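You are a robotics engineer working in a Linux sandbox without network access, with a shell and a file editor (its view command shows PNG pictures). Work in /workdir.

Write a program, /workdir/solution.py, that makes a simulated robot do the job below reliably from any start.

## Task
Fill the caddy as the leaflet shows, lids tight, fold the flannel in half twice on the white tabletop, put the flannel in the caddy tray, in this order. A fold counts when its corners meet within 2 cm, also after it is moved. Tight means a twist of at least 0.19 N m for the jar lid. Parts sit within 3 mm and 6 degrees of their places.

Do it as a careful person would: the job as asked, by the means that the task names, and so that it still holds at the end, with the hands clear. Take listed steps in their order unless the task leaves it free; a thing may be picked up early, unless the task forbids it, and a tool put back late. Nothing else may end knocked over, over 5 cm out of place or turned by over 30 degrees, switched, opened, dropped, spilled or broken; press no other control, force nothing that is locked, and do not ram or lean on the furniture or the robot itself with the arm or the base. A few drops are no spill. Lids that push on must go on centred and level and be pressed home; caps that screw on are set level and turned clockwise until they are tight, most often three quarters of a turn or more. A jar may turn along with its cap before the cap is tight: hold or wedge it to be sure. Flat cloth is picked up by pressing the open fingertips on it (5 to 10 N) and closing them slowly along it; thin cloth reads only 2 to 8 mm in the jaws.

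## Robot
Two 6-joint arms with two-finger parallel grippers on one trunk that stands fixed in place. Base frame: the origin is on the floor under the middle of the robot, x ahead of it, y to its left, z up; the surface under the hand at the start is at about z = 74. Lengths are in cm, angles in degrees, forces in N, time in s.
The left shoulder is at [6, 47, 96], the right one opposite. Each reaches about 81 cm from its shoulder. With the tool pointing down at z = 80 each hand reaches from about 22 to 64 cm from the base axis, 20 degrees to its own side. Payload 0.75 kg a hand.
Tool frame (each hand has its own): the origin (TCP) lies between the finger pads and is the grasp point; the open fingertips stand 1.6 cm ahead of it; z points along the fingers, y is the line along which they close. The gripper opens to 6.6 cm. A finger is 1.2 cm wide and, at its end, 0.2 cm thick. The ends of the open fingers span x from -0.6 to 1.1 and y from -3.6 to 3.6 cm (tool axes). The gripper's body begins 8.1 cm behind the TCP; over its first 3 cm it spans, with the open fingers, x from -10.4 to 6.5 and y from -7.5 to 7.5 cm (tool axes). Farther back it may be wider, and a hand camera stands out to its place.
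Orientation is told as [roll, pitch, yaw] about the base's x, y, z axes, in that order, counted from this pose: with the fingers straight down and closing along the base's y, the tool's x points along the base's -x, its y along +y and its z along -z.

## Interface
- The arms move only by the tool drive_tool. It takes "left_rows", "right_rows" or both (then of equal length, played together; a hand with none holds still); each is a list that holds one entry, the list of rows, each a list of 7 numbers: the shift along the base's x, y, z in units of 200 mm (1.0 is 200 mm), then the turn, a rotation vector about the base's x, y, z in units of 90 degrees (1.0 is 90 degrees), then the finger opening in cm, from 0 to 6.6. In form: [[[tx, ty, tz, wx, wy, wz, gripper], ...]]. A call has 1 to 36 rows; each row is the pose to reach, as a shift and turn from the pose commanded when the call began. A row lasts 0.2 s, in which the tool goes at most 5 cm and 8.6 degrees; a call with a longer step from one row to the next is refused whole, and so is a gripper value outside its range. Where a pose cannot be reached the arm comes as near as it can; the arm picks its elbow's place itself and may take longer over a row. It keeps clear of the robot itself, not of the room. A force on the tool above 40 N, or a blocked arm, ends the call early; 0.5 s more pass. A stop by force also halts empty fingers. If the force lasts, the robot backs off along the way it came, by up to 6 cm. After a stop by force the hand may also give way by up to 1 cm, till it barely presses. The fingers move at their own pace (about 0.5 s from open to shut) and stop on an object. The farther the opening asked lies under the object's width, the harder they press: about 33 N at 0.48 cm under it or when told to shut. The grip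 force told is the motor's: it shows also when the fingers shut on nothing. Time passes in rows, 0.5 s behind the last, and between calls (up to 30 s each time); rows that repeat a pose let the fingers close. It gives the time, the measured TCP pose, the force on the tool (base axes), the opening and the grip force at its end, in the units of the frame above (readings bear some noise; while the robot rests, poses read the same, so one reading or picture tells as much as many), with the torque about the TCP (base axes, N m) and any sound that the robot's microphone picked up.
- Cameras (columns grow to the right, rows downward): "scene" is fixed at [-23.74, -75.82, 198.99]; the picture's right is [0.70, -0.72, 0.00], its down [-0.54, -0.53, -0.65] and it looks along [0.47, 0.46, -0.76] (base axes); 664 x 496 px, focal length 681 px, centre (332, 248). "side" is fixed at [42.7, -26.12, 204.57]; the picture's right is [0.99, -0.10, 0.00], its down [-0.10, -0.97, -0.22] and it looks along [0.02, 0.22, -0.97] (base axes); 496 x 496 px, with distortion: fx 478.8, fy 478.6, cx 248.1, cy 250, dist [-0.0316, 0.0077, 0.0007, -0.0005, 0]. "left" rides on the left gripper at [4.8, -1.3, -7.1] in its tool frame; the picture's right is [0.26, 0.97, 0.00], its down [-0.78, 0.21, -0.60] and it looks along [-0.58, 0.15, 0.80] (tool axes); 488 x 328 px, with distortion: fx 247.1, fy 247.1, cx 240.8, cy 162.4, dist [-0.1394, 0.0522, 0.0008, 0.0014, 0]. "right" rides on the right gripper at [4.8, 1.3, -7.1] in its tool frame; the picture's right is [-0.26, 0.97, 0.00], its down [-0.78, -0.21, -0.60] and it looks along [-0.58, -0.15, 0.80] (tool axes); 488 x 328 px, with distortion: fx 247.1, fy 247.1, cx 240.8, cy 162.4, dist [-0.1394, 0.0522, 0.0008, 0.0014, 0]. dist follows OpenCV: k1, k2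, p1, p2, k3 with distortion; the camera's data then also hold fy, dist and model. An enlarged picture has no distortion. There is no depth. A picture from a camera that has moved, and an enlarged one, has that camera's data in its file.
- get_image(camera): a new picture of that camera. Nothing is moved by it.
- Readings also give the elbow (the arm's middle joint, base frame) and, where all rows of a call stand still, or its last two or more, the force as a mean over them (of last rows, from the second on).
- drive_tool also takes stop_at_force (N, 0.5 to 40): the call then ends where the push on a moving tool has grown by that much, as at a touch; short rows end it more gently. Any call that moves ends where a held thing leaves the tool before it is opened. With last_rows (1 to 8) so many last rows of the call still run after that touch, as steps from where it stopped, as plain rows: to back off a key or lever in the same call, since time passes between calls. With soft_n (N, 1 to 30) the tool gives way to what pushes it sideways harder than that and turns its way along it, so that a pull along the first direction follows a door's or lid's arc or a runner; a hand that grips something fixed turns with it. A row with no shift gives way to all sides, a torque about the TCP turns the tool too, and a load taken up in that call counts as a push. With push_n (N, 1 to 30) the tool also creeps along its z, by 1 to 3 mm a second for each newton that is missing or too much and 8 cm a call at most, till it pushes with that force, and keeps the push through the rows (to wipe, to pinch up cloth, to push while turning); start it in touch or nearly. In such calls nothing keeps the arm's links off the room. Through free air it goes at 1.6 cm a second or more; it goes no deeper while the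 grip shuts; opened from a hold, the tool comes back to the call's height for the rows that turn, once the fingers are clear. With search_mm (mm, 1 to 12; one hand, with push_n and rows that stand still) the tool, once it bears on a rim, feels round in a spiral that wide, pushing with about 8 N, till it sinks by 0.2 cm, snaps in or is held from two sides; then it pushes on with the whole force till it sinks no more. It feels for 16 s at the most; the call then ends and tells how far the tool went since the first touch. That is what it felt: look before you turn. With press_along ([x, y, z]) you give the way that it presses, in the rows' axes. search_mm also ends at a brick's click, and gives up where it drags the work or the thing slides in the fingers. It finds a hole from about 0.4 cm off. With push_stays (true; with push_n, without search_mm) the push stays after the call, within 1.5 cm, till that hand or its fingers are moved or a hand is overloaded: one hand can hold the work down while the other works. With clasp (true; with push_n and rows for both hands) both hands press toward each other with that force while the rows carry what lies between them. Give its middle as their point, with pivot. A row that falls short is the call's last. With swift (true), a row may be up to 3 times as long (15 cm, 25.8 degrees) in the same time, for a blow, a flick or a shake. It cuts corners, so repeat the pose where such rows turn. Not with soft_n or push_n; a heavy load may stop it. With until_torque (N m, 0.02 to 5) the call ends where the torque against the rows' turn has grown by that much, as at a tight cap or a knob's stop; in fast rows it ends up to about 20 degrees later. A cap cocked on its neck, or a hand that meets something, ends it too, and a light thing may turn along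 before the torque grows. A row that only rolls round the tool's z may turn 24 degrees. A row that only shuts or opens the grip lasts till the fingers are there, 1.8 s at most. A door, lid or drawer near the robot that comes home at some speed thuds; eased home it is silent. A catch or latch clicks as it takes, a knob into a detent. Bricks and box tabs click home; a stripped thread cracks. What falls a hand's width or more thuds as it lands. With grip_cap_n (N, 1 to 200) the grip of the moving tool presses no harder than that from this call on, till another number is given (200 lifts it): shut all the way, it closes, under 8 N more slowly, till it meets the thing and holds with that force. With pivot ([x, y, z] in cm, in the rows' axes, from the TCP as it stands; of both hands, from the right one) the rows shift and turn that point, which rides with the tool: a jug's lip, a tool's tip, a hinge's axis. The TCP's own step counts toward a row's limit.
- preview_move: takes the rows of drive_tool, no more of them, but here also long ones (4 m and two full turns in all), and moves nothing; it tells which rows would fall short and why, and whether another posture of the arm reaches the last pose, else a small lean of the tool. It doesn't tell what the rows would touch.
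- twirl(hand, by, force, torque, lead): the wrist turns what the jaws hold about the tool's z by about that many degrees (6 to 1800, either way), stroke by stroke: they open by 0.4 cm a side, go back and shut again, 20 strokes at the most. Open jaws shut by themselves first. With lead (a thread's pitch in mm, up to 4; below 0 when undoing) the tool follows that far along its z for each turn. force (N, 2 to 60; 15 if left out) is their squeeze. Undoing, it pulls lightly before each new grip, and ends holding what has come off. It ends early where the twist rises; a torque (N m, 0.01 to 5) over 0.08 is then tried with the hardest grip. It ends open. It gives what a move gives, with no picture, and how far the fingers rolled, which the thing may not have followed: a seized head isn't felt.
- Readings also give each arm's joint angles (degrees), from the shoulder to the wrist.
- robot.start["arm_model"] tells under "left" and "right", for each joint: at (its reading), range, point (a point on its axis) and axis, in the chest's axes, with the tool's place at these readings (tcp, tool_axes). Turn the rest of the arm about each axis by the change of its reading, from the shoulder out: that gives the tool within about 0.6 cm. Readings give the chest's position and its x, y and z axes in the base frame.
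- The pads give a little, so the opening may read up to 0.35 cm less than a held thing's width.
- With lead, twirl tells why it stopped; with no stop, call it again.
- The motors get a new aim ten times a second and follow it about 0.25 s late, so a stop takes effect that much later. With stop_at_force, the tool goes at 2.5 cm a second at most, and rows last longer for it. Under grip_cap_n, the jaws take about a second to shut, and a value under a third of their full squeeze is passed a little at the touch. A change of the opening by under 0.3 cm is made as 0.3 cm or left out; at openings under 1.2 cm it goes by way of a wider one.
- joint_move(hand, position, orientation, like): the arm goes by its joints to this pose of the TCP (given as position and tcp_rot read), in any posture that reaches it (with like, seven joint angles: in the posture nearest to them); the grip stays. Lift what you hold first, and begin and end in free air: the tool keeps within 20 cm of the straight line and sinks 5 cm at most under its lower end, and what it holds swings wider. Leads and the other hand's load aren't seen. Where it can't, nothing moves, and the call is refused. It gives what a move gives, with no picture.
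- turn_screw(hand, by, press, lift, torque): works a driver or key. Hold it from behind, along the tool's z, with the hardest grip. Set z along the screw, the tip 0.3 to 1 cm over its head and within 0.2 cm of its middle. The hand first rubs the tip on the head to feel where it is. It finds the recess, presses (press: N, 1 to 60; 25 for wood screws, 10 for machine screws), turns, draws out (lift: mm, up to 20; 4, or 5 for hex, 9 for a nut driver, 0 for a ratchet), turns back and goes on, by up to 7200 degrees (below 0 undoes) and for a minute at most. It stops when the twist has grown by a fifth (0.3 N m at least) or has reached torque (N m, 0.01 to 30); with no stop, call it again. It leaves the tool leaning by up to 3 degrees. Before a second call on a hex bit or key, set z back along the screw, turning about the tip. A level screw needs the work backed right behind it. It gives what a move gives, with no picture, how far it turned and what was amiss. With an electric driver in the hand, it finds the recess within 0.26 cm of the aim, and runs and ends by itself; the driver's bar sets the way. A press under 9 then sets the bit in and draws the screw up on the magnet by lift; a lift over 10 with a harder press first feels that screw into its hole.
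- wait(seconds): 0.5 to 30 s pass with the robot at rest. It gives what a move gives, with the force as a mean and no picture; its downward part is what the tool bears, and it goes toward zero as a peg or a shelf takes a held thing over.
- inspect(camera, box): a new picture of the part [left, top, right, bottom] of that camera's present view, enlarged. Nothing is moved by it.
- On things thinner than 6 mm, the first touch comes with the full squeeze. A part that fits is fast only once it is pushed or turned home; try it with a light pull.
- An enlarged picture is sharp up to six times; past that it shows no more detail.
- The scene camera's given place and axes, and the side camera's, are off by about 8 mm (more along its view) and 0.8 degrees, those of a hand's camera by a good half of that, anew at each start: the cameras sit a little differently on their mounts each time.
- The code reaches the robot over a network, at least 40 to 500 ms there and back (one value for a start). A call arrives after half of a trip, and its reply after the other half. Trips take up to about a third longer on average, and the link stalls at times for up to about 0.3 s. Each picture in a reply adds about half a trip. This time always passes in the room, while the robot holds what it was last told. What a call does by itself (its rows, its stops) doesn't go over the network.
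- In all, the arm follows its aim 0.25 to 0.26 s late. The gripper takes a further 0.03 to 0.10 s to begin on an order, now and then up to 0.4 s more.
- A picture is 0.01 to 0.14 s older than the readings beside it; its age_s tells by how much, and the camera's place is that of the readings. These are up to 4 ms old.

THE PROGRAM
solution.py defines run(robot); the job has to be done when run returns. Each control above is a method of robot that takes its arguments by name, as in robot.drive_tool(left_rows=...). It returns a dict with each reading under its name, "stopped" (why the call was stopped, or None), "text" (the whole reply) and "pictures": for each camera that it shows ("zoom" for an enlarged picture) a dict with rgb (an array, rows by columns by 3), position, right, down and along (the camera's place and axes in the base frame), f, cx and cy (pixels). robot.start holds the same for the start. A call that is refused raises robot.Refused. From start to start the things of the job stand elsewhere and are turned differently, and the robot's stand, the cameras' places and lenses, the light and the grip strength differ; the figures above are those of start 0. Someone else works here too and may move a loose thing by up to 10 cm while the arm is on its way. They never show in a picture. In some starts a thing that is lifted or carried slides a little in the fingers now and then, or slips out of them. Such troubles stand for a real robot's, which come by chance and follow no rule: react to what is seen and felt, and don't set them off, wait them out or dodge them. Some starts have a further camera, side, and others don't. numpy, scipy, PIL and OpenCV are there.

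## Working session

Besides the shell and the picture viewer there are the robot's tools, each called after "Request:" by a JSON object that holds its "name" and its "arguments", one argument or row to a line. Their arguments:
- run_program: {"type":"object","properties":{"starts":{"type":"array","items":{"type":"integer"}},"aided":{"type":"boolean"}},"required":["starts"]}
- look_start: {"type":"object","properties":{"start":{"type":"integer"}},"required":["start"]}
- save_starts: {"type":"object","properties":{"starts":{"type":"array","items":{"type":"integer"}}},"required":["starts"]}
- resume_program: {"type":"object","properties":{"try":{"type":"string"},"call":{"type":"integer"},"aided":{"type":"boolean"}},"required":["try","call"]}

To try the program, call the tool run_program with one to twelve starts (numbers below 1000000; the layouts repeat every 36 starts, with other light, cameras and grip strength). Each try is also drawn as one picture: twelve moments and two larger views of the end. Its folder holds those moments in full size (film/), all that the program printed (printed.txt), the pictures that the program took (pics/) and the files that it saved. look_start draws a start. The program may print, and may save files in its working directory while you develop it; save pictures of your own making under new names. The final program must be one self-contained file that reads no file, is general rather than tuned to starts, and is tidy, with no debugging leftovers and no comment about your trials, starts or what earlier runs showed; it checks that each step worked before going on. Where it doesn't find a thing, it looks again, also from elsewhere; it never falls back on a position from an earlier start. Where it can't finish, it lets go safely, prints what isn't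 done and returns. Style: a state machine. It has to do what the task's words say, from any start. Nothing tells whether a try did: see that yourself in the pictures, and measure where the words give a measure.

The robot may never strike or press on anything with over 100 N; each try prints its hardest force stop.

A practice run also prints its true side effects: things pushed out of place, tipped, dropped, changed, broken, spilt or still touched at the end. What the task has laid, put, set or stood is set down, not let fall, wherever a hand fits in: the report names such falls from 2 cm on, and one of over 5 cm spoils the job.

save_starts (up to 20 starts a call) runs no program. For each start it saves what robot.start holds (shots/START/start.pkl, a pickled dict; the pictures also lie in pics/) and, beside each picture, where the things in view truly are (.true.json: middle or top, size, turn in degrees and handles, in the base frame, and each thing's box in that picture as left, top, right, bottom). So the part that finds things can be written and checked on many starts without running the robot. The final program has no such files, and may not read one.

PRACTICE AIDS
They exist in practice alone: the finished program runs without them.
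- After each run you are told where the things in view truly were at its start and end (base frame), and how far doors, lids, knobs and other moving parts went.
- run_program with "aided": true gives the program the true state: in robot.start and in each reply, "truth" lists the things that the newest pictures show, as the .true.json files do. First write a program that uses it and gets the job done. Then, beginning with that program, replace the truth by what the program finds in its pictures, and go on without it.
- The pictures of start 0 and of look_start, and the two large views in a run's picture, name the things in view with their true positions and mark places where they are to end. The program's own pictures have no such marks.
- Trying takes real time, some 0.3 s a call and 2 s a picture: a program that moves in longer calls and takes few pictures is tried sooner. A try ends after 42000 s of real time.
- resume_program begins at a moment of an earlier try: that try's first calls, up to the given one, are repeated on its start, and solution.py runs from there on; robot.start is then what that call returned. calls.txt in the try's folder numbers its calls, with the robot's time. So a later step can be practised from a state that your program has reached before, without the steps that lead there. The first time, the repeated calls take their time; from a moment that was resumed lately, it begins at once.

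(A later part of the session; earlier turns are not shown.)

```bash
cd /workdir && cat src/30_view.py src/35_caddy.py src/37_parts.py
```

```text
# ---------------------------------------------------------------- pictures

# Ranges of log(red/green), log(blue/green) and brightness, with the tabletop as white.
ANY = (-9.0, 9.0)
MATERIALS = {
    "walnut": ((0.14, 0.65), (-0.60, -0.04), (0.08, 0.58)),
    "light": ((-0.15, 0.17), (-0.35, 0.15), (0.26, 9.0)),
    "felt": ((-0.15, 0.13), (-0.35, 0.15), ANY),
    "table": ((-0.14, 0.14), (-0.18, 0.16), (0.36, 9.0)),
    "white": ((-0.12, 0.12), (-0.12, 0.14), (0.50, 9.0)),
    "grey": ((-0.14, 0.14), (-0.16, 0.16), (0.18, 0.95)),
    "shade": ((-0.14, 0.14), (-0.16, 0.16), (0.20, 9.0)),
    "black": ((-0.30, 0.25), (-0.30, 0.35), (-9.0, 0.27)),
    "slate": ((-0.25, 0.13), (-0.12, 0.28), (-9.0, 0.40)),
    "teal": ((-9.0, -0.13), (-0.22, 0.30), ANY),
    "deep teal": ((-9.0, -0.40), (-0.22, 0.30), ANY),
    "blue": ((-9.0, 0.06), (0.12, 9.0), ANY),
    "deep blue": ((-9.0, -0.18), (0.38, 9.0), ANY),
    "red": ((0.55, 9.0), (-0.30, 0.25), ANY),
    "yellow": ((-0.05, 0.42), (-9.0, -0.27), (0.33, 9.0)),
    "deep yellow": ((-0.05, 0.55), (-9.0, -0.80), (0.25, 9.0)),
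    "beech": ((0.10, 0.40), (-0.78, -0.24), (0.42, 9.0)),
    "purple": ((0.14, 0.80), (0.22, 1.10), ANY),
}


def given_pose(picture):
    u, _, v = np.linalg.svd(np.stack([picture["right"], picture["down"], picture["along"]], 1))
    return frame(u @ v, picture["position"])


def sample(image, uv):
    """Bilinear lookup at pixel coordinates of any shape; zero outside the picture."""
    flat = np.asarray(uv, np.float32).reshape(-1, 2)
    grid = np.resize(flat, (len(flat) // 1024 + 1, 1024, 2)) if len(flat) else np.zeros((1, 1, 2), np.float32)
    values = cv2.remap(image, grid[..., 0], grid[..., 1], cv2.INTER_LINEAR)
    return values.reshape(-1, *image.shape[2:])[:len(flat)].reshape(uv.shape[:-1] + image.shape[2:])


def white_of(rgb):
    """The colour of the tabletop: the common colour among the bright, unclipped pixels."""
    pixels = cv2.GaussianBlur(rgb.astype(np.float32), (0, 0), 1.5)[::3, ::3].reshape(-1, 3)
    pixels = pixels[(pixels.max(1) < 245) & (pixels.min(1) > 10)]
    pixels = pixels[pixels.min(1) >= np.percentile(pixels.min(1), 88)]
    blueness = pixels[:, 2] / pixels[:, 0]
    return np.median((pixels / pixels[:, 1:2])[blueness >= np.percentile(blueness, 40)], axis=0)


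def white_level(image):
    """How bright the tabletop is in a picture, or would be in one that the flannel fills."""
    red, green, blue = image[::3, ::3].reshape(-1, 3).T
    purple = (blue > 1.25 * green) & (red > 1.15 * green)
    by_flannel = np.percentile(green[purple], 80) / 0.48 if purple.mean() > 0.4 else 0.0
    return float(max(np.percentile(green, 92), by_flannel, 100.0))


class View:
    """A white-balanced picture with its camera's lens and pose."""

    def __init__(self, picture, pose, white):
        self.pose = pose
        self.focal = np.array([picture["f"], picture.get("fy", picture["f"])])
        self.centre = np.array([picture["cx"], picture["cy"]]) - 0.5
        self.dist = np.array(picture.get("dist", np.zeros(5)), float)
        image = cv2.GaussianBlur(picture["rgb"].astype(np.float32), (0, 0), 0.7) / white.astype(np.float32)
        self.image = image / white_level(image)
        self.size = np.array(image.shape[1::-1])
        logs = np.log(cv2.GaussianBlur(self.image, (0, 0), 0.7) + 0.03)
        self.features = (logs[..., 0] - logs[..., 1], logs[..., 2] - logs[..., 1], self.image[..., 1])
        self.clear = np.ones(image.shape[:2], np.float32)
        self.maps = {}

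    @property
    def eye(self):
        return self.pose[:3, 3]

    def material(self, name):
        """For each pixel, how well (0 to 1) its colour fits the material."""
        if name not in self.maps:
            fit = np.ones_like(self.clear)
            for feature, (low, high) in zip(self.features, MATERIALS[name]):
                fit *= np.clip(np.minimum(feature - low, high - feature) / 0.08 + 0.5, 0, 1)
            if name == "shade":
                fit *= np.clip(self.dimness() / 0.1 - 1.0, 0, 1)
            self.maps[name] = fit
        return self.maps[name]

    def dimness(self):
        """By what share each pixel is darker than the tabletop around it."""
        span = int(np.clip(7.0 * self.focal[0] / max(self.eye[2] - TABLE_Z, 5.0), 15, 250))
        green = self.image[..., 1]
        return 1 - green / (cv2.morphologyEx(green, cv2.MORPH_CLOSE, np.ones((span, span), np.uint8)) + 1e-3)

    def image_of(self, local):
        """Pixel coordinates of points given in the camera's own frame."""
        flat = local[..., :2] / np.maximum(local[..., 2:], 0.3)
        if self.dist.any():
            k1, k2, p1, p2, _ = self.dist
            x, y = flat[..., 0], flat[..., 1]
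            r2 = np.minimum(x * x + y * y, 2.5)
            radial = 1 + r2 * (k1 + r2 * k2)
            flat = np.stack([x * radial + 2 * p1 * x * y + p2 * (r2 + 2 * x * x),
                             y * radial + p1 * (r2 + 2 * y * y) + 2 * p2 * x * y], -1)
        return flat * self.focal + self.centre

    def project(self, points):
        return self.image_of(carry(inverse(self.pose), points))

    def rays(self, uv):
        """Unit directions, in the base frame, through pixels."""
        flat = ((np.asarray(uv, float) - self.centre) / self.focal).reshape(-1, 1, 2)
        if self.dist.any() and len(flat):
            flat = cv2.undistortPoints(flat, np.eye(3), self.dist)
        flat = flat.reshape(*np.shape(uv)[:-1], 2)
        return unit(np.concatenate([flat, np.ones_like(flat[..., :1])], -1) @ self.pose[:3, :3].T)

    def on_level(self, uv, z):
        rays = self.rays(uv)
        return self.eye + rays * ((z - self.eye[2]) / np.minimum(rays[..., 2:], -1e-3))

    def hide(self, points, margin=2):
        """Rule out the pixels covered by the convex hull of the points."""
        local = carry(inverse(self.pose), points)
        local = local[local[:, 2] > 0.5]
        if len(local) > 2:
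            corners = local[cv2.convexHull((local[:, :2] / local[:, 2:]).astype(np.float32), returnPoints=False)[:, 0]]
            border = np.linspace(corners, np.roll(corners, -1, axis=0), 8, axis=1).reshape(-1, 3)
            outline = np.round(np.clip(self.image_of(border), -3000, 3000)).astype(np.int32)
            cv2.fillPoly(self.clear, [outline], 0)
            cv2.polylines(self.clear, [outline], True, 0, 2 * margin)


# Points on a model's edges, the way each edge runs and faces, and the materials on its two sides.
Edges = namedtuple("Edges", "points along outward inner outer")
Matches = namedtuple("Matches", "view points targets normals expected")


def edge_pixels(view, pose, edges):
    """Where the edges lie in the picture, and their normals there."""
    uv, ahead, aside = (view.project(carry(pose, edges.points + step))
                        for step in (0, 0.02 * edges.along, 0.02 * edges.outward))
    normals = unit(ahead - uv)[:, ::-1] * [1, -1]
    return uv, normals * np.sign(((aside - uv) * normals).sum(1, keepdims=True))


def side_fit(view, names, others, uv):
    """How well the pixels fit each edge's material; for a background, how badly the other side's."""
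    fit = np.ones(uv.shape[:-1], np.float32)
    for name, other in set(zip(names, others)):
        rows = (names == name) & (others == other)
        if name:
            fit[rows] = sample(view.material(name), uv[rows])
        elif other not in ("white", "grey"):
            fit[rows] = 1 - sample(view.material(other), uv[rows])
    return fit * sample(view.clear, uv)


def match_edges(view, pose, edges, reach):
    """Search across each edge, up to reach pixels, for the change between its two materials."""
    uv, normals = edge_pixels(view, pose, edges)
    offsets = np.arange(-reach - 3, reach + 3.1, 0.5)
    line = uv[:, None] + offsets[:, None] * normals[:, None]
    colours = sample(view.image, line)
    change = length(colours[:, 8:-4] - colours[:, 4:-8])
    fit = (side_fit(view, edges.inner, edges.outer, line[:, :-12])
           * side_fit(view, edges.outer, edges.inner, line[:, 12:]))
    brighter = 1 * (edges.inner == "white") - 1 * (edges.outer == "white")
    fit *= (colours[:, 4:-8, 1] - colours[:, 8:-4, 1]) * brighter[:, None] >= 0
    offsets = offsets[6:-6]
    peaks = np.zeros(change.shape, bool)
    peaks[:, 1:-1] = (change[:, 1:-1] >= change[:, :-2]) & (change[:, 1:-1] > change[:, 2:])
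    strength = change * fit * peaks
    score = (np.minimum(strength, 0.15) + 0.1 * strength) * np.exp(-0.5 * (offsets / reach) ** 2)
    rows, best = np.arange(len(uv)), np.clip(score.argmax(1), 1, len(offsets) - 2)
    a, b, c = (change[rows, best + k] for k in (-1, 0, 1))
    found = offsets[best] + 0.5 * np.clip(0.5 * (a - c) / np.minimum(a - 2 * b + c, -1e-6), -1, 1)
    visible = sample(view.clear, line[:, len(line[0]) // 2 + np.array([-6, 6])]).min(1) > 0.9
    good = (strength[rows, best] > 0.035) & visible
    return Matches(view, edges.points[good], (uv + found[:, None] * normals)[good], normals[good],
                   int(visible.sum()))


def misses(matches, pose):
    """Distances, in pixels, from the model's edges to those found."""
    return ((matches.view.project(carry(pose, matches.points)) - matches.targets) * matches.normals).sum(1)


def best_shift(view, pose, edges, reach):
    """The shift in pixels, up to reach, at which the edges fit the picture best."""
    uv, normals = edge_pixels(view, pose, edges)
    steps = np.linspace(-reach, reach, 31)
    shifts = np.stack(np.meshgrid(steps, steps), -1).reshape(-1, 2)
    gap = max(3.0, reach / 10)
    inner = side_fit(view, edges.inner, edges.outer, (uv - gap * normals)[:, None] + shifts)
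    outer = side_fit(view, edges.outer, edges.inner, (uv + gap * normals)[:, None] + shifts)
    step = length(np.subtract(*(sample(view.image, (uv + side * gap * normals)[:, None] + shifts) for side in (-1, 1))))
    return shifts[(inner * outer * np.minimum(step, 0.25)).sum(0).argmax()]


Fit = namedtuple("Fit", "pose values spread information support count")


def fit_model(views, edges_of, pose_of, spread, reaches=(8, 5, 3, 2), values=None):
    """Fit a model's edges to pictures.

    pose_of(values) is the model's pose; each value is zero give or take its
    spread. support is the share of the edges in sight that were found in place.
    """
    spread = np.asarray(spread, float)
    values = np.zeros(len(spread)) if values is None else np.array(values, float)
    for reach in reaches:
        pose = pose_of(values)
        found = [match_edges(view, pose, edges_of(view, pose), reach) for view in views]
        width = max(0.6, reach / 4)
        for _ in range(4):
            miss, *moved = (np.concatenate([misses(m, pose_of(values + step)) for m in found])
                            for step in np.vstack([0 * spread, 1e-3 * np.eye(len(spread))]))
            slopes = (np.array(moved) - miss).T / 1e-3
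            weights = 1 / (1 + (miss / width) ** 2) / (1.0 + width) ** 2
            information = slopes.T @ (slopes * weights[:, None])
            total = information + np.diag(spread ** -2.0)
            values = values - np.linalg.solve(total, slopes.T @ (weights * miss) + values / spread ** 2)
    count = int((np.abs(miss) < 1.2).sum())
    return Fit(pose_of(values), values, np.sqrt(np.diag(np.linalg.inv(total))), information,
               count / max(1, sum(m.expected for m in found)), count)
# ---------------------------------------------------------------- the caddy

# In the caddy's own frame: origin under its middle, y from the holes toward the tray.
CADDY_HALF = np.array([10.2, 14.8])
CADDY_TOP = 2.96
HOLLOW_TOP = 2.9
CADDY_FLOOR = 0.95
HOLE_FLOOR = 0.8
TRAY_MIDDLE = np.array([0.0, 4.6])
TRAY_HALF = 9.36
HOLES = {"jar": (-6.4, -10.0, 2.62), "bottle": (0.8, -12.0, 1.63),
         "loupe": (7.4, -12.0, 1.52), "brush": (4.0, -7.0, 0.84)}


def circle(count):
    angles = np.linspace(0, 2 * math.pi, count, endpoint=False)
    return np.stack([np.cos(angles), np.sin(angles)], 1)


def rectangle(half, count):
    """Points along a rectangle's sides, with their outward normals."""
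    normals = np.repeat(circle(4).round(), count, axis=0)
    slide = np.tile(np.linspace(-0.93, 0.93, count), 4)[:, None]
    return (normals + slide * normals[:, ::-1]) * half, normals


def with_height(flat, z):
    return np.concatenate([flat, np.broadcast_to(np.asarray(z, float)[..., None], flat.shape[:-1] + (1,))], -1)


def caddy_edges(view, pose):
    """The edges between wood and tabletop or felt that this camera can see.

    A wall that is seen at a grazing angle mirrors the felt and looks pale, so
    its foot is used only where the camera faces it well.
    """
    eye = carry(inverse(pose), view.eye)
    dense = 2 if eye[2] < 26 else 1
    rim, normals = rectangle(CADDY_HALF, 28 * dense)
    turned_away = ((eye[:2] - rim) * normals).sum(1) < 0
    pieces = [(with_height(rim, CADDY_TOP)[turned_away], normals[turned_away], np.full(turned_away.sum(), "light"))]
    rim, normals = rectangle(TRAY_HALF, 28 * dense)
    hollows = [(TRAY_MIDDLE, rim, -normals, "light", lambda d: np.abs(d).max(1) < TRAY_HALF - 0.15)]
    for x, y, radius in HOLES.values():
        ring = circle(round((14 * radius + 10) * dense))
        hollows.append((np.array([x, y]), ring * radius, -ring, "felt", lambda d, r=radius: length(d) < r - 0.15))
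    for middle, rim, normals, floor, inside in hollows:
        top, foot = (with_height(middle + rim, z) for z in (HOLLOW_TOP, CADDY_FLOOR))
        facing = np.degrees(np.arcsin((unit(eye - foot)[:, :2] * normals).sum(1)))
        for points, other, sharp in ((top, CADDY_FLOOR, facing < 6), (foot, HOLLOW_TOP, facing > 21)):
            through = eye + (points - eye) * (other - eye[2]) / (points[0, 2] - eye[2])
            seen = sharp & (inside(through[:, :2] - middle) | (np.abs(facing) < 6) & (floor == "light"))
            pieces.append((points[seen], normals[seen], np.full(seen.sum(), floor)))
    points, normals, beside = (np.concatenate(column) for column in zip(*pieces))
    outward = with_height(normals, 0.0)
    return Edges(points, np.cross(UP, outward), outward, np.full(len(points), "walnut"), beside)


def table_pose(x, y, yaw):
    """Pose of a thing that stands on the table; yaw in degrees."""
    return frame(rot_z(math.radians(yaw)), (x, y, TABLE_Z))


def table_values(pose):
    return np.array([pose[0, 3], pose[1, 3], math.degrees(heading(pose[:3, 0]))])


def table_grid(step, low=(12.0, -60.0), high=(80.0, 70.0)):
    """Points on the tabletop's plane; rows go with y and columns with x."""
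    xs, ys = (np.arange(a, b, step) for a, b in zip(low, high))
    return with_height(np.stack(np.meshgrid(xs, ys), -1), TABLE_Z)


def search_caddy(view, last=None):
    """The likeliest pose of the caddy in a picture of the table; near its last pose, if there is one."""
    step = 0.6
    grid = table_grid(step)
    uv = view.project(grid + 2.5 * UP)
    wood, light = (sample(view.material(name) * view.clear, uv) for name in ("walnut", "light"))
    clear = sample(view.clear, uv)
    yaws, near = np.arange(0, 360, 4), 1.0
    if last is not None:
        yaws, near = table_values(last)[2] + np.arange(-44, 45, 4), length(grid - last[:3, 3]) < 14
    cells = np.arange(-35, 36) * step
    around = np.stack(np.meshgrid(cells, cells), -1)
    found = []
    for yaw in yaws:
        local = around @ rot_z(math.radians(yaw))[:2, :2]
        outside = (np.abs(local) - CADDY_HALF).max(-1)
        off_tray = np.abs(local - TRAY_MIDDLE).max(-1) - TRAY_HALF
        solid = (outside < 0) & (off_tray > -0.2)
        for x, y, radius in HOLES.values():
            solid &= length(local - (x, y)) > radius
        on_deck = local[..., 1] < TRAY_MIDDLE[1] - TRAY_HALF
        score = near
        for colour, zone in ((wood, solid & on_deck), (wood, solid & ~on_deck), (light, off_tray < -1.2),
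                             (light, (outside > 1.0) & (outside < 3.0))):
            right, seen = (cv2.filter2D(layer, -1, (zone / zone.sum()).astype(np.float32),
                                        borderType=cv2.BORDER_CONSTANT) for layer in (colour, clear))
            score = score * ((right + 0.04) / (seen + 0.1)).clip(0.02, 1)
        row, column = np.unravel_index(score.argmax(), score.shape)
        found.append((float(score[row, column]), table_pose(*grid[row, column, :2], yaw)))
    return max(found, key=lambda entry: entry[0])[1]


def sight_caddy(view, pose, doubt):
    """The caddy's full pose as this picture shows it, given a guess off by up to doubt degrees."""
    reaches = (3, 2)
    if doubt > 0.5:
        shift = best_shift(view, pose, caddy_edges(view, pose), view.focal[0] * math.radians(doubt))
        aimed = np.degrees(shift / view.focal)
        pose = view.pose @ nudge([0, 0, 0, -aimed[1], aimed[0], 0]) @ inverse(view.pose) @ pose
        reaches = (14, 10, 7, 4, 3, 2, 2)
    return fit_model([view], caddy_edges, lambda v: pose @ nudge(v), [2, 2, 2, 4, 4, 6], reaches)
# ---------------------------------------------------------------- the loose parts

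class Part:
    """A round part, described from the middle of its foot upward.

    Each entry of the profile is a radius, a height and the material of the
    surface up to the next entry (None where its look varies). The fingertips
    hold it at the height hold, where the jaws read width.
    """

    def __init__(self, name, colour, hold, width, *profile):
        self.name, self.colour, self.hold, self.width = name, colour, hold, width
        self.radii, self.heights = np.array([entry[:2] for entry in profile], float).T
        self.heights += 1e-3 * np.arange(len(profile))
        self.materials = np.array([entry[2] or "?" for entry in profile[:-1]] + [""])
        self.radius, self.top = self.radii.max(), self.heights.max()
        levels = np.linspace(0, len(profile) - 1, 4 * len(profile) - 3)
        rings = {(round(np.interp(k, range(len(profile)), self.radii), 1),
                  round(2 * np.interp(k, range(len(profile)), self.heights)) / 2) for k in levels}
        self.skin = np.vstack([with_height(circle(round(5 * r) + 4) * r, min(z, self.top)) for r, z in sorted(rings)])
        self.outline = np.vstack([with_height(circle(10) * 1.06 * r, z)
                                  for r, z in zip(self.radii, self.heights) if r > 0.5])

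    def first_hit(self, eye, points):
        """For rays from the eye: where they meet the part (1 is at the point), and what material."""
        rise, way = np.diff(self.heights), (points - eye)[:, None]
        slope = np.diff(self.radii) / rise
        r0, r1 = self.radii[:-1] + slope * (eye[2] - self.heights[:-1]), slope * way[..., 2]
        a, b = (way[..., :2] ** 2).sum(-1) - r1 ** 2, way[..., :2] @ eye[:2] - r0 * r1
        square = b * b - a * (eye[:2] @ eye[:2] - r0 ** 2)
        far = (np.multiply.outer([-1, 1], np.sqrt(np.maximum(square, 0))) - b) / np.where(a == 0, 1e-9, a)
        share = (eye[2] + far * way[..., 2] - self.heights[:-1]) / rise
        far = np.where((square >= 0) & (share >= 0) & (share <= 1), far, np.inf).min(0)
        return far.min(1), self.materials[np.where(np.isfinite(far.min(1)), far.argmin(1), -1)]

    def contours(self, eye):
        """Points, with their tangents, on the profile's circles and on the outlines of its walls."""
        points, along = [], []
        for k, (r, z) in enumerate(zip(self.radii, self.heights)):
            if r > 0.2:
                ring = circle(round(16 * r) + 16)
                points.append(with_height(ring * r, z))
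                along.append(np.cross(UP, with_height(ring, 0.0)))
            if k and abs(z - self.heights[k - 1]) > 0.4:
                slope = (r - self.radii[k - 1]) / (z - self.heights[k - 1])
                cosine = (r + slope * (eye[2] - z)) / max(length(eye[:2]), 1e-6)
                for side in (-1, 1) if abs(cosine) < 1 else ():
                    out = toward(heading(eye) + side * math.acos(cosine))
                    ends = out * self.radii[k - 1:k + 1, None] + UP * self.heights[k - 1:k + 1, None]
                    line = np.linspace(*ends, round(3 * length(ends[1] - ends[0])) + 3)[1:-1]
                    points.append(line)
                    along.append(np.tile(unit(ends[1] - ends[0]), (len(line), 1)))
        return np.vstack(points), np.vstack(along)

    def edges(self, view, pose, lowest=0.0):
        """The part's edges, from that height up, that this camera can see."""
        eye = carry(inverse(pose), view.eye)
        points, along = self.contours(eye)
        across, distance = unit(np.cross(along, points - eye)), length(points - eye)
        pixel = across * (distance / view.focal[0])[:, None]
        (inner, outer), further = ([self.first_hit(eye, points + side * step * pixel)[1] for side in (-1, 1)]
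                                   for step in (0.2, 1.2))
        keep = (((self.first_hit(eye, points)[0] - 1) * distance > -0.1) & (inner != outer)
                & (inner == further[0]) & (outer == further[1]) & (inner != "?") & (outer != "?")
                & (points[:, 2] >= lowest))
        swap = inner == ""
        return Edges(points[keep], along[keep], np.where(swap[:, None], -across, across)[keep],
                     np.where(swap, outer, inner)[keep], np.where(swap, inner, outer)[keep])


JAR = Part("jar", "shade", 2.8, 5.2,
           (0, 0, "grey"), (2.52, 0, "grey"), (2.6, 0.1, "grey"), (2.6, 4.35, "white"), (2.42, 4.6, "grey"),
           (2.42, 5.6, "white"), (2.17, 5.6, "grey"), (2.17, 0.3, "grey"), (0, 0.3, None))
SIEVE = Part("sieve", "red", 3.8, 1.36,
             (0, 0, "red"), (1.85, 0, "red"), (1.93, 1.4, "red"), (1.8, 1.47, "red"), (0.3, 0.3, "red"),
             (0.3, 3.45, "red"), (0.68, 3.45, "red"), (0.68, 4.6, "red"), (0.58, 4.7, "red"), (0, 4.7, None))
LID = Part("lid", "deep teal", 0.35, 5.6,
           (0, 0, "teal"), (2.8, 0, "teal"), (2.8, 1.4, "teal"), (2.7, 1.5, "teal"), (0, 1.5, None))
BOTTLE = Part("bottle", "deep blue", 4.6, 3.2,
              (0, 0, "blue"), (1.5, 0, "blue"), (1.6, 0.12, "blue"), (1.6, 2.9, None), (1.6, 5.9, "blue"),
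              (1.6, 6.9, "blue"), (1.48, 7.25, "blue"), (1.15, 7.55, "blue"), (0.8, 7.6, "light"),
              (0.8, 8.3, "light"), (0.3, 8.3, "light"), (0.24, 9.0, "light"), (0, 9.0, None))
CAP = Part("cap", "deep yellow", 0.45, 2.2,
           (0, 0, "yellow"), (1.1, 0, "yellow"), (1.1, 1.78, "yellow"), (0.98, 1.9, "yellow"), (0, 1.9, None))
LOUPE = Part("loupe", "black", 3.2, 4.1,
             (0, 0, "slate"), (1.5, 0, "slate"), (1.5, 1.75, None), (1.5, 2.25, "slate"), (1.52, 2.4, "slate"),
             (2.05, 4.3, "slate"), (2.0, 4.4, "slate"), (1.85, 4.4, None), (0, 1.0, None))
BRUSH = Part("brush", "beech", 3.4, 1.6,
             (0, 0, "beech"), (0.7, 0, "beech"), (0.8, 0.15, "beech"), (0.8, 5.4, "beech"), (0.68, 5.85, None),
             (0.66, 7.15, "black"), (0.82, 9.0, "black"), (0, 9.1, None))
PARTS = (JAR, SIEVE, LID, BOTTLE, CAP, LOUPE, BRUSH)


def colour_blobs(view, part):
    """Pixel positions of patches that have the part's colour and about its size, the largest first."""
    mask = (view.material(part.colour) * view.clear > 0.5).astype(np.uint8)
    mask = cv2.morphologyEx(mask, cv2.MORPH_CLOSE, np.ones((3, 3), np.uint8))
    _, _, stats, middles = cv2.connectedComponentsWithStats(mask)
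    places = view.on_level(middles[1:], TABLE_Z + part.top / 2)
    areas = stats[1:, cv2.CC_STAT_AREA] * (length(places - view.eye) / view.focal[0]) ** 2
    whole = part.radius * (2 * part.top + math.pi * part.radius)
    return [places[k] for k in np.argsort(-areas) if 0.02 * whole < areas[k] < 2.5 * whole]


def fit_standing(view, part, place, doubt, height_doubt=0.12):
    """Fit the upright part near a place that is off by up to doubt cm."""
    pose = frame(None, place)
    reach = view.focal[0] * doubt / length(place + part.top / 2 * UP - view.eye)
    if reach > 8:
        middle = place + part.top / 2 * UP
        shift = best_shift(view, pose, part.edges(view, pose), reach)
        pose = shifted(pose, view.on_level(view.project(middle) + shift, middle[2]) - middle)
    reaches = [r for r in (12, 8, 5) if r < reach / 2] + [4, 3, 2]
    return fit_model([view], part.edges, lambda v: shifted(pose, v), [1.0, 1.0, height_doubt], reaches)


def convinces(fit, part, expected=False):
    """Whether enough of the part's edges were found; shadows easily pass for the white jar's."""
    return fit.support > (0.27 if expected else 0.58 if part is JAR else 0.42) and fit.count >= (60 if part is JAR else 15)


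def merit(fit):
    return fit.support * fit.count ** 0.5
```

```bash
cd /workdir && cat src/40_eyes.py src/50_bench.py src/55_scout.py
```

```text
# ---------------------------------------------------------------- cameras and calibration

# Sections of a finger from its tip backward: z, lowest and highest x, thickness along y (tool axes).
FINGER = np.array([(1.6, -0.6, 0.62, 0.25), (-3.2, -1.0, 1.65, 2.4), (-4.3, -1.5, 2.2, 3.4), (-6.4, -1.5, 2.2, 4.2)])


def finger_points(width):
    """Corners of the fingers' convex pieces, in the tool frame."""
    return [np.array([(x, side * (width / 2 + y), z) for z, low, high, thick in FINGER[k:k + 2]
                      for x in (low, high) for y in (0, thick)])
            for side in (-1, 1) for k in range(len(FINGER) - 1)]


Sighting = namedtuple("Sighting", "camera q relative weight")


class Eyes:
    """Takes pictures, and keeps arms, cameras and caddy in one common frame."""

    ARM_SPREAD = np.array([1.2, 0.5, 0.5, 2.5, 2.5, 2.5, 0.35, 0.35, 0.4, 0.35, 0.35, 0.35])

    def __init__(self, rig):
        self.rig = rig
        pictures = rig.robot.start["pictures"]
        self.arms = {arm.side: arm for arm in rig.arms}
        self.lenses = {name: View(picture, given_pose(picture), np.ones(3)) for name, picture in pictures.items()}
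        self.white = {name: white_of(picture["rgb"]) for name, picture in pictures.items()}
        self.fixed = {name: given_pose(pictures[name]) for name in pictures if name not in self.arms}
        self.errors = np.zeros(24)
        self.sightings = []
        self.caddy = None

    def camera_pose(self, camera):
        arm = self.arms.get(camera)
        return arm.pose @ arm.mount if arm else self.fixed[camera]

    def look(self, camera, at=None, radius=0.0):
        """A new picture; given a point and a radius, enlarged to show that ball."""
        box = None if at is None else self.box(camera, at, radius)
        if box:
            picture = self.rig.robot.inspect(camera=camera, box=box)["pictures"]["zoom"]
        else:
            picture = self.rig.robot.get_image(camera=camera)["pictures"][camera]
        arm = self.arms.get(camera)
        if arm:
            arm.q = arm.kin.backward(given_pose(picture) @ inverse(arm.given_mount))
        view = View(picture, self.camera_pose(camera), self.white[camera])
        if arm:
            for finger in finger_points(arm.width):
                view.hide(carry(arm.pose, finger))
        return view

    def box(self, camera, at, radius):
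        lens = self.lenses[camera]
        local = carry(inverse(self.camera_pose(camera)), at)
        half = max(lens.focal[0] * radius / max(local[2], 1.0), lens.size[1] / 12)
        if half > 0.45 * lens.size[1]:
            return None
        middle = np.clip(lens.image_of(local), half, lens.size - half)
        return [int(v) for v in (*(middle - half), *(middle + half))]

    def note(self, arm, view, fit):
        """Keep what a hand's picture of the caddy tells about the arm."""
        noise = np.linalg.inv(fit.information + 1e-2 * np.eye(6)) + np.diag([0.02] * 3 + [0.04] * 3) ** 2
        self.sightings.append(Sighting(arm.side, arm.q.copy(), inverse(view.pose) @ fit.pose,
                                       np.linalg.cholesky(np.linalg.inv(noise)).T))

    def residuals(self, values):
        result = []
        for seen in self.sightings:
            arm = self.arms[seen.camera]
            errors = values[:12] if arm is self.rig.left else values[12:24]
            camera = arm.kin.forward(seen.q + np.radians(errors[:6])) @ arm.given_mount @ nudge(errors[6:])
            off = inverse(camera @ seen.relative) @ table_pose(*values[24:])
            result.append(seen.weight @ np.append(off[:3, 3], np.degrees(cv2.Rodrigues(off[:3, :3])[0])))
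        return np.array(result)

    def adjust(self):
        """Fit joint zeros, camera mounts and the caddy's stand to all sightings; returns the worst misfit."""
        first = np.concatenate([self.errors, table_values(self.caddy)])
        middle = np.where(np.arange(len(first)) < 24, 0.0, first)
        spread = np.concatenate([self.ARM_SPREAD, self.ARM_SPREAD, [3.0, 3.0, 6.0]])

        def cost(values):
            off = self.residuals(values)
            off = off / (1 + (length(off)[:, None] / 4) ** 2) ** 0.25
            return np.append(off, (values - middle) / spread)

        values = least_squares(cost, first, x_scale=spread, max_nfev=12).x
        self.errors, self.caddy = values[:24], table_pose(*values[24:])
        for arm, errors in zip(self.rig.arms, self.errors.reshape(2, 12)):
            arm.zero, arm.mount = np.radians(errors[:6]), arm.given_mount @ nudge(errors[6:])
        return length(self.residuals(values)).max()


def aim_camera(arm, rotation, target, distance, ahead=0.25):
    """The hand's pose at which its camera sees the target ahead of the fingertips."""
    sight = rotation @ arm.mount[:3, :3] @ unit(np.array([0.0, -ahead, 1.0]))
    return frame(rotation, target - distance * sight - rotation @ arm.mount[:3, 3])


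def calibration_poses(arm, caddy, count):
    """Poses that show the caddy to the hand's camera and differ as much as can be."""
    target, poses = carry(caddy, [0.0, -3.0, 2.0]), []
    outward = arm.bearing(target)
    near = arm.side == "right"
    for yaw in np.radians(np.arange(-100, 101, 20)) + outward:
        for lean in np.radians([0, 15, 30] if near else [0, 15, 30, 45]):
            for way in np.radians([-120, -60, 0, 60, 120] if lean else [0]) + outward:
                for distance in (22, 28, 36) if near else (30, 40, 50, 60):
                    pose = aim_camera(arm, hand_rotation(yaw, lean, way), target, distance)
                    x, y, z = pose[:3, 3] - TABLE_Z * UP
                    q = arm.joints_for(pose)
                    if (arm.reaches(pose, 40) and 15 < z < 32 and 20 < x < 44 + 0.3 * z and abs(q[3]) < 0.8
                            and abs(q[5]) < 2.2 and pose[2, 0] > -0.2):
                        poses.append((q * [0.5, 1, 1, 2, 2, 1], pose))
    joints = np.array([q for q, _ in poses])
    chosen = [int(length(joints - joints.mean(0)).argmin())]
    while len(chosen) < count:
        chosen.append(int(length(joints[:, None] - joints[chosen]).min(1).argmax()))
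    return [poses[k][1] for k in chosen[:1] + sorted(chosen[1:], key=lambda k: joints[k, 5])]
# ---------------------------------------------------------------- what stands where

# Where each part's foot belongs, in the caddy's frame.
SEATS = {part: np.array([*HOLES[hole][:2], HOLE_FLOOR + rise]) for part, hole, rise in (
    (JAR, "jar", 0.0), (SIEVE, "jar", 0.4), (LID, "jar", 4.5), (BOTTLE, "bottle", 0.0),
    (CAP, "bottle", 7.7), (LOUPE, "loupe", 0.0), (BRUSH, "brush", 0.0))}
CADDY_RIM = with_height(rectangle(CADDY_HALF, 30)[0], CADDY_TOP)

# The gripper's rail, bracket, camera and wrist as boxes (tool axes): lowest and highest x, half width, back and front z.
HAND_BOXES = ((-3.5, 3.5, 7.5, -12.0, -8.1), (-10.4, 0.0, 3.5, -14.0, -8.1), (2.5, 6.8, 3.7, -11.0, -6.0),
              (-4.0, 4.0, 4.0, -24.0, -8.1))
HAND_CORNERS = np.array([(x, side * y, z) for x, y, z in (
    (-10.4, 4, -8.1), (-10.4, 3, -14), (6.8, 4, -6), (-3, 7.5, -8.1), (3, 7.5, -8.1), (0, 4, 1.6)) for side in (-1, 1)])


def box_points(boxes, count):
    return np.array([point for low, high, half, back, front in boxes for point in itertools.product(
        np.linspace(low, high, count), np.linspace(-half, half, count + 1), np.linspace(back, front, count))])


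HAND_SKIN = box_points(HAND_BOXES, 4)

# What the robot keeps off its own platform: rail, bracket, camera, open fingers and wrist.
GUARDED = box_points(((-1.1, 1.1, 6.7, -12.2, -7.6), (-10.4, 0.0, 3.5, -13.0, -9.3), (2.5, 4.8, 1.0, -11.0, -7.4),
                      (-1.1, 1.5, 4.8, -8.0, -1.8), (-3.0, 3.0, 3.0, -24.0, -9.0)), 6)
PLATFORM_EDGE, PLATFORM_TOP = 19.4, 84.6


def hand_gap(points, width):
    """How far the hand, open that wide, stays from points given in its own frame."""
    x, y, z = points[:, 0], np.abs(points[:, 1]), points[:, 2]
    low, high, thick = (np.interp(-z, -FINGER[:, 0], FINGER[:, k]) for k in (1, 2, 3))
    boxes = ((low, high, width / 2 + thick, -8.1, FINGER[0, 0]), *HAND_BOXES)
    return min(np.max([a - x, x - b, y - half, back - z, z - front], axis=0).min(initial=9.0)
               for a, b, half, back, front in boxes)


class Bench:
    """The parts' places, and a map of where the tabletop is bare or covered by the flannel."""

    STEP = 0.4

    def __init__(self, eyes):
        self.eyes = eyes
        self.loose = {}
        self.seated = []
        self.grid = table_grid(self.STEP)
        self.bare = np.zeros(self.grid.shape[:2], bool)
        self.cloth = np.zeros(self.grid.shape[:2], bool)
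        self.sharpness = np.zeros(self.grid.shape[:2])
        self.far = np.array([58.0, 62.0])

    def seat(self, part):
        return carry(self.eyes.caddy, SEATS[part])

    def standing(self, but=()):
        """Each known part with the place of its foot."""
        places = {**self.loose, **{part: self.seat(part) for part in self.seated}}
        return {part: place for part, place in places.items() if part not in but}

    def hide_parts(self, view, but=()):
        for part, place in self.standing(but).items():
            view.hide(part.outline + place)

    def caddy_rim(self):
        return carry(self.eyes.caddy, CADDY_RIM)

    def obstacles(self, but=(), caddy=True):
        return np.vstack([self.caddy_rim() if caddy else np.zeros((0, 3))]
                         + [part.skin + place for part, place in self.standing(but).items()])

    def room_gap(self, pose):
        """How far the hand stays inside the space above the things; far below zero if it meets the robot's platform."""
        x, y, z = carry(pose, HAND_CORNERS).T
        gap = (carry(pose, GUARDED)[:, ::2] - (PLATFORM_EDGE, PLATFORM_TOP)).max(1).min()
        far = self.far[0] if self.eyes.caddy is None else max(self.far[0], self.caddy_rim()[:, 0].max() + 1.0)
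        return -9.0 if gap < 0 else min((far + 0.3 * (z - TABLE_Z) - x).min() + 1.0, (self.far[1] - y).min() + 1.0,
                                        gap + 0.9)

    def chart(self, view):
        """Enter what a picture shows of the tabletop, where it shows it best."""
        uv = view.project(self.grid)
        sight = self.grid - view.eye
        sharpness = ((sample(view.clear, uv) > 0.99) * (unit(sight) @ view.pose[:3, 2] > 0.6)
                     * np.abs(sight[..., 2]) / length(sight) ** 2)
        better = sharpness > self.sharpness
        self.bare[better] = sample(view.material("table"), uv)[better] > 0.5
        self.cloth[better] = sample(view.material("purple"), uv)[better] > 0.5
        self.sharpness[better] = sharpness[better]

    def detect(self, view, part):
        """The best fit of a loose, upright part anywhere in the picture, or None."""
        fits = []
        for place in [p for p in colour_blobs(view, part)
                      if self.may_stand_at(p) and angle_between(view.eye - p, UP) < 52][:5]:
            fit = fit_standing(view, part, at_height(place, TABLE_Z), 1.0 + part.top / 5)
            if convinces(fit, part) and self.may_stand_at(fit.pose[:3, 3]):
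                fits.append(fit)
        return max(fits, key=merit, default=None)

    def may_stand_at(self, place):
        in_caddy = np.all(np.abs(carry(inverse(self.eyes.caddy), place)[:2]) < CADDY_HALF)
        return 18.0 < place[0] < 72.0 and -45.0 < place[1] < 68.0 and not in_caddy

    def put(self, part, place):
        self.loose[part] = at_height(place, TABLE_Z)
        self.far = np.maximum(self.far, place[:2] + [part.radius + 2.0, 8.0])

    def free_spots(self, part):
        """Places where the part could stand within both hands' reach, the handiest first."""
        size = 2 * math.ceil((part.radius + 0.6) / self.STEP) + 1
        disc = cv2.getStructuringElement(cv2.MORPH_ELLIPSE, (size, size))
        bare = cv2.morphologyEx(self.bare.astype(np.uint8), cv2.MORPH_CLOSE, np.ones((3, 3), np.uint8))
        on_bare, on_top = (cv2.erode(mask, disc)[::3, ::3] > 0 for mask in (bare, bare | self.cloth))
        spots = self.grid[::3, ::3]
        reach = np.max([length((spots - arm.kin.shoulder)[..., :2]) for arm in self.eyes.rig.arms], axis=0)
        cost = np.maximum(reach, 54.0) + 0.05 * reach + 12.0 * ~on_bare + np.maximum(26.0 - spots[..., 0], 0)
        for other, place in self.standing([part]).items():
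            cost += 3.0 * np.maximum(5.0 + other.radius + part.radius / 2 - length((spots - place)[..., :2]), 0)
        off_caddy = (np.abs(carry(inverse(self.eyes.caddy), spots)[..., :2]) - CADDY_HALF).max(-1)
        usable = on_top & (reach < 64.0) & (off_caddy > part.radius + 2.5)
        return spots[usable][np.argsort(cost[usable])]
# ---------------------------------------------------------------- looking for things

class Scout:
    """Moves the cameras about to calibrate the arms and to find caddy and parts."""

    TRAVEL_Z = TABLE_Z + 14.5

    def __init__(self, rig, eyes, bench):
        self.rig, self.eyes, self.bench = rig, eyes, bench

    def travel(self, arm, goal, level=TRAVEL_Z, grip=None, pace=4.0):
        """Go to a pose, passing over the things with the TCP no lower than that level."""
        ends = [arm.drawn_in(shifted(pose, max(level - pose[2, 3], 0) * UP)) for pose in (arm.pose, goal)]
        goals = ends[:1] * bool(arm.place[2] < level - 0.5) + ends[1:] + [goal] * bool(goal[2, 3] < level)
        self.rig.move(arm, *goals, pace=pace, grip=grip)

    def park(self, arm):
        """Take a hand out of the other one's way."""
        place = np.array([30.0, 42.0, 102.0] if arm is self.rig.left else [28.0, -50.0, 102.0])
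        if length(arm.place - place) > 3 and arm.place[1] * np.sign(place[1]) < 32:
            self.travel(arm, frame(hand_rotation(arm.bearing(place)), place), pace=4.5)

    def hover(self, arm, x, y, height):
        """Bring the camera as near above a point of the table as the arm gets; False if it cannot."""
        yaw = math.radians(-15 if arm is self.rig.left else 15)
        target = np.array([x, y, TABLE_Z])
        for lean in np.radians([0, 10, 20, 30, 40]):
            pose = aim_camera(arm, hand_rotation(yaw, lean, arm.bearing(target)), target, height + 8.0, 0.36)
            if arm.reaches(pose, 36) and self.bench.room_gap(pose) > 0:
                if abs(y) < 25 or y * arm.kin.shoulder[1] < 0:
                    self.park(self.rig.other(arm))
                self.travel(arm, pose, pace=4.5)
                return True
        return False

    def overlook(self, arm, x, y, height=28.0):
        return self.eyes.look(arm.side) if self.hover(arm, x, y, height) else None

    def update(self, view, best):
        """Enter the parts that the picture shows better than best ({part: merit}) tells."""
        for part in PARTS:
            fit = None if part in self.bench.seated else self.bench.detect(view, part)
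            if fit and merit(fit) > best.get(part, 0):
                best[part] = merit(fit)
                self.bench.put(part, fit.pose[:3, 3])

    def survey(self, wanted=PARTS):
        """Look over the table until the wanted parts are found, and chart it anew."""
        left, right = self.rig.arms
        self.bench.sharpness[:] = 0
        best = {}
        lookouts = [(right, 27, -5), (right, 42, -5), (left, 27, 18), (left, 30, 42), (left, 41, 36), (left, 53, 33),
                    (left, 50, 50), (left, 36, 54), (left, 24, 34), (left, 48, 18), (left, 60, 42), (right, 28, -25),
                    (right, 54, -15)]
        for count, (arm, x, y) in enumerate(lookouts):
            if count >= 6 and all(part in best for part in wanted):
                break
            view = self.overlook(arm, x, y)
            if view:
                self.bench.chart(view)
                self.update(view, best)
                dbg('survey', arm.side, x, y, {p.name: round(m, 1) for p, m in best.items()})  #dbg
        missing = [part.name for part in wanted if part not in best]
        if missing:
            raise Trouble("not found: " + ", ".join(missing))

    def locate(self, arm, part):
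        """Look from above where the part was last seen; failing that, everywhere."""
        best = {}
        view = self.overlook(arm, *self.bench.loose[part][:2], 20.0) if part in self.bench.loose else None
        if view:
            self.update(view, best)
        if part not in best:
            self.survey([part])

    def caddy_view(self, view, guess, least=35):
        """Take the caddy's stand from a picture, if that many of its edges pin it down near the guess."""
        last, self.eyes.caddy = self.eyes.caddy, guess
        self.bench.hide_parts(view)
        fit = sight_caddy(view, guess, 4.0)
        dbg('caddy_view', fit.support, fit.count, table_values(fit.pose), fit.spread[[0, 1, 5]])  #dbg
        seen = (fit.support > 0.6 and fit.count > least and fit.spread[:2].max() < 0.6
                and angle_between(fit.pose[:3, 2], UP) < 7)
        self.eyes.caddy = table_pose(*table_values(fit.pose)) if seen else last
        return seen

    def find_caddy(self, look=None, least=90, aside=0.0):
        """Search for the caddy anywhere on the right hand's side of the table, aiming that far to its right."""
        arm, last = self.rig.right, self.eyes.caddy
        near = [] if last is None else [tuple(last[:2, 3])]
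        for x, y in near + [(42, -28), (50, -22), (36, -36), (52, -36), (34, -18)]:
            if self.hover(arm, x, y - aside, 32.0):
                view = look() if look else self.eyes.look(arm.side)
                if self.caddy_view(view, search_caddy(view, last), least):
                    return
        raise Trouble("the caddy is not in sight")

    def calibrate(self):
        """Show the caddy to each hand's camera from many sides, and fit the arms to the pictures."""
        self.eyes.sightings = []
        self.find_caddy()
        for arm in (self.rig.right, self.rig.left):
            self.park(self.rig.other(arm))
            seen, misfit = 0, 0.0
            for pose in calibration_poses(arm, self.eyes.caddy, 8):
                self.rig.move(arm, pose, pace=4.5)
                view = self.eyes.look(arm.side, carry(self.eyes.caddy, 2 * UP), 26.0 if seen < 2 else 21.0)
                fit = sight_caddy(view, self.eyes.caddy, 9.0 if seen < 2 else 5.0)
                if fit.support > 0.6 and fit.count > 60:
                    self.eyes.note(arm, view, fit)
                    seen, misfit = seen + 1, self.eyes.adjust()
                dbg('calib', arm.side, arm.place, fit.support, fit.count, misfit, table_values(self.eyes.caddy))  #dbg
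            if seen < 6 or misfit > 6:
                raise Trouble("the pictures of the caddy do not agree")
```

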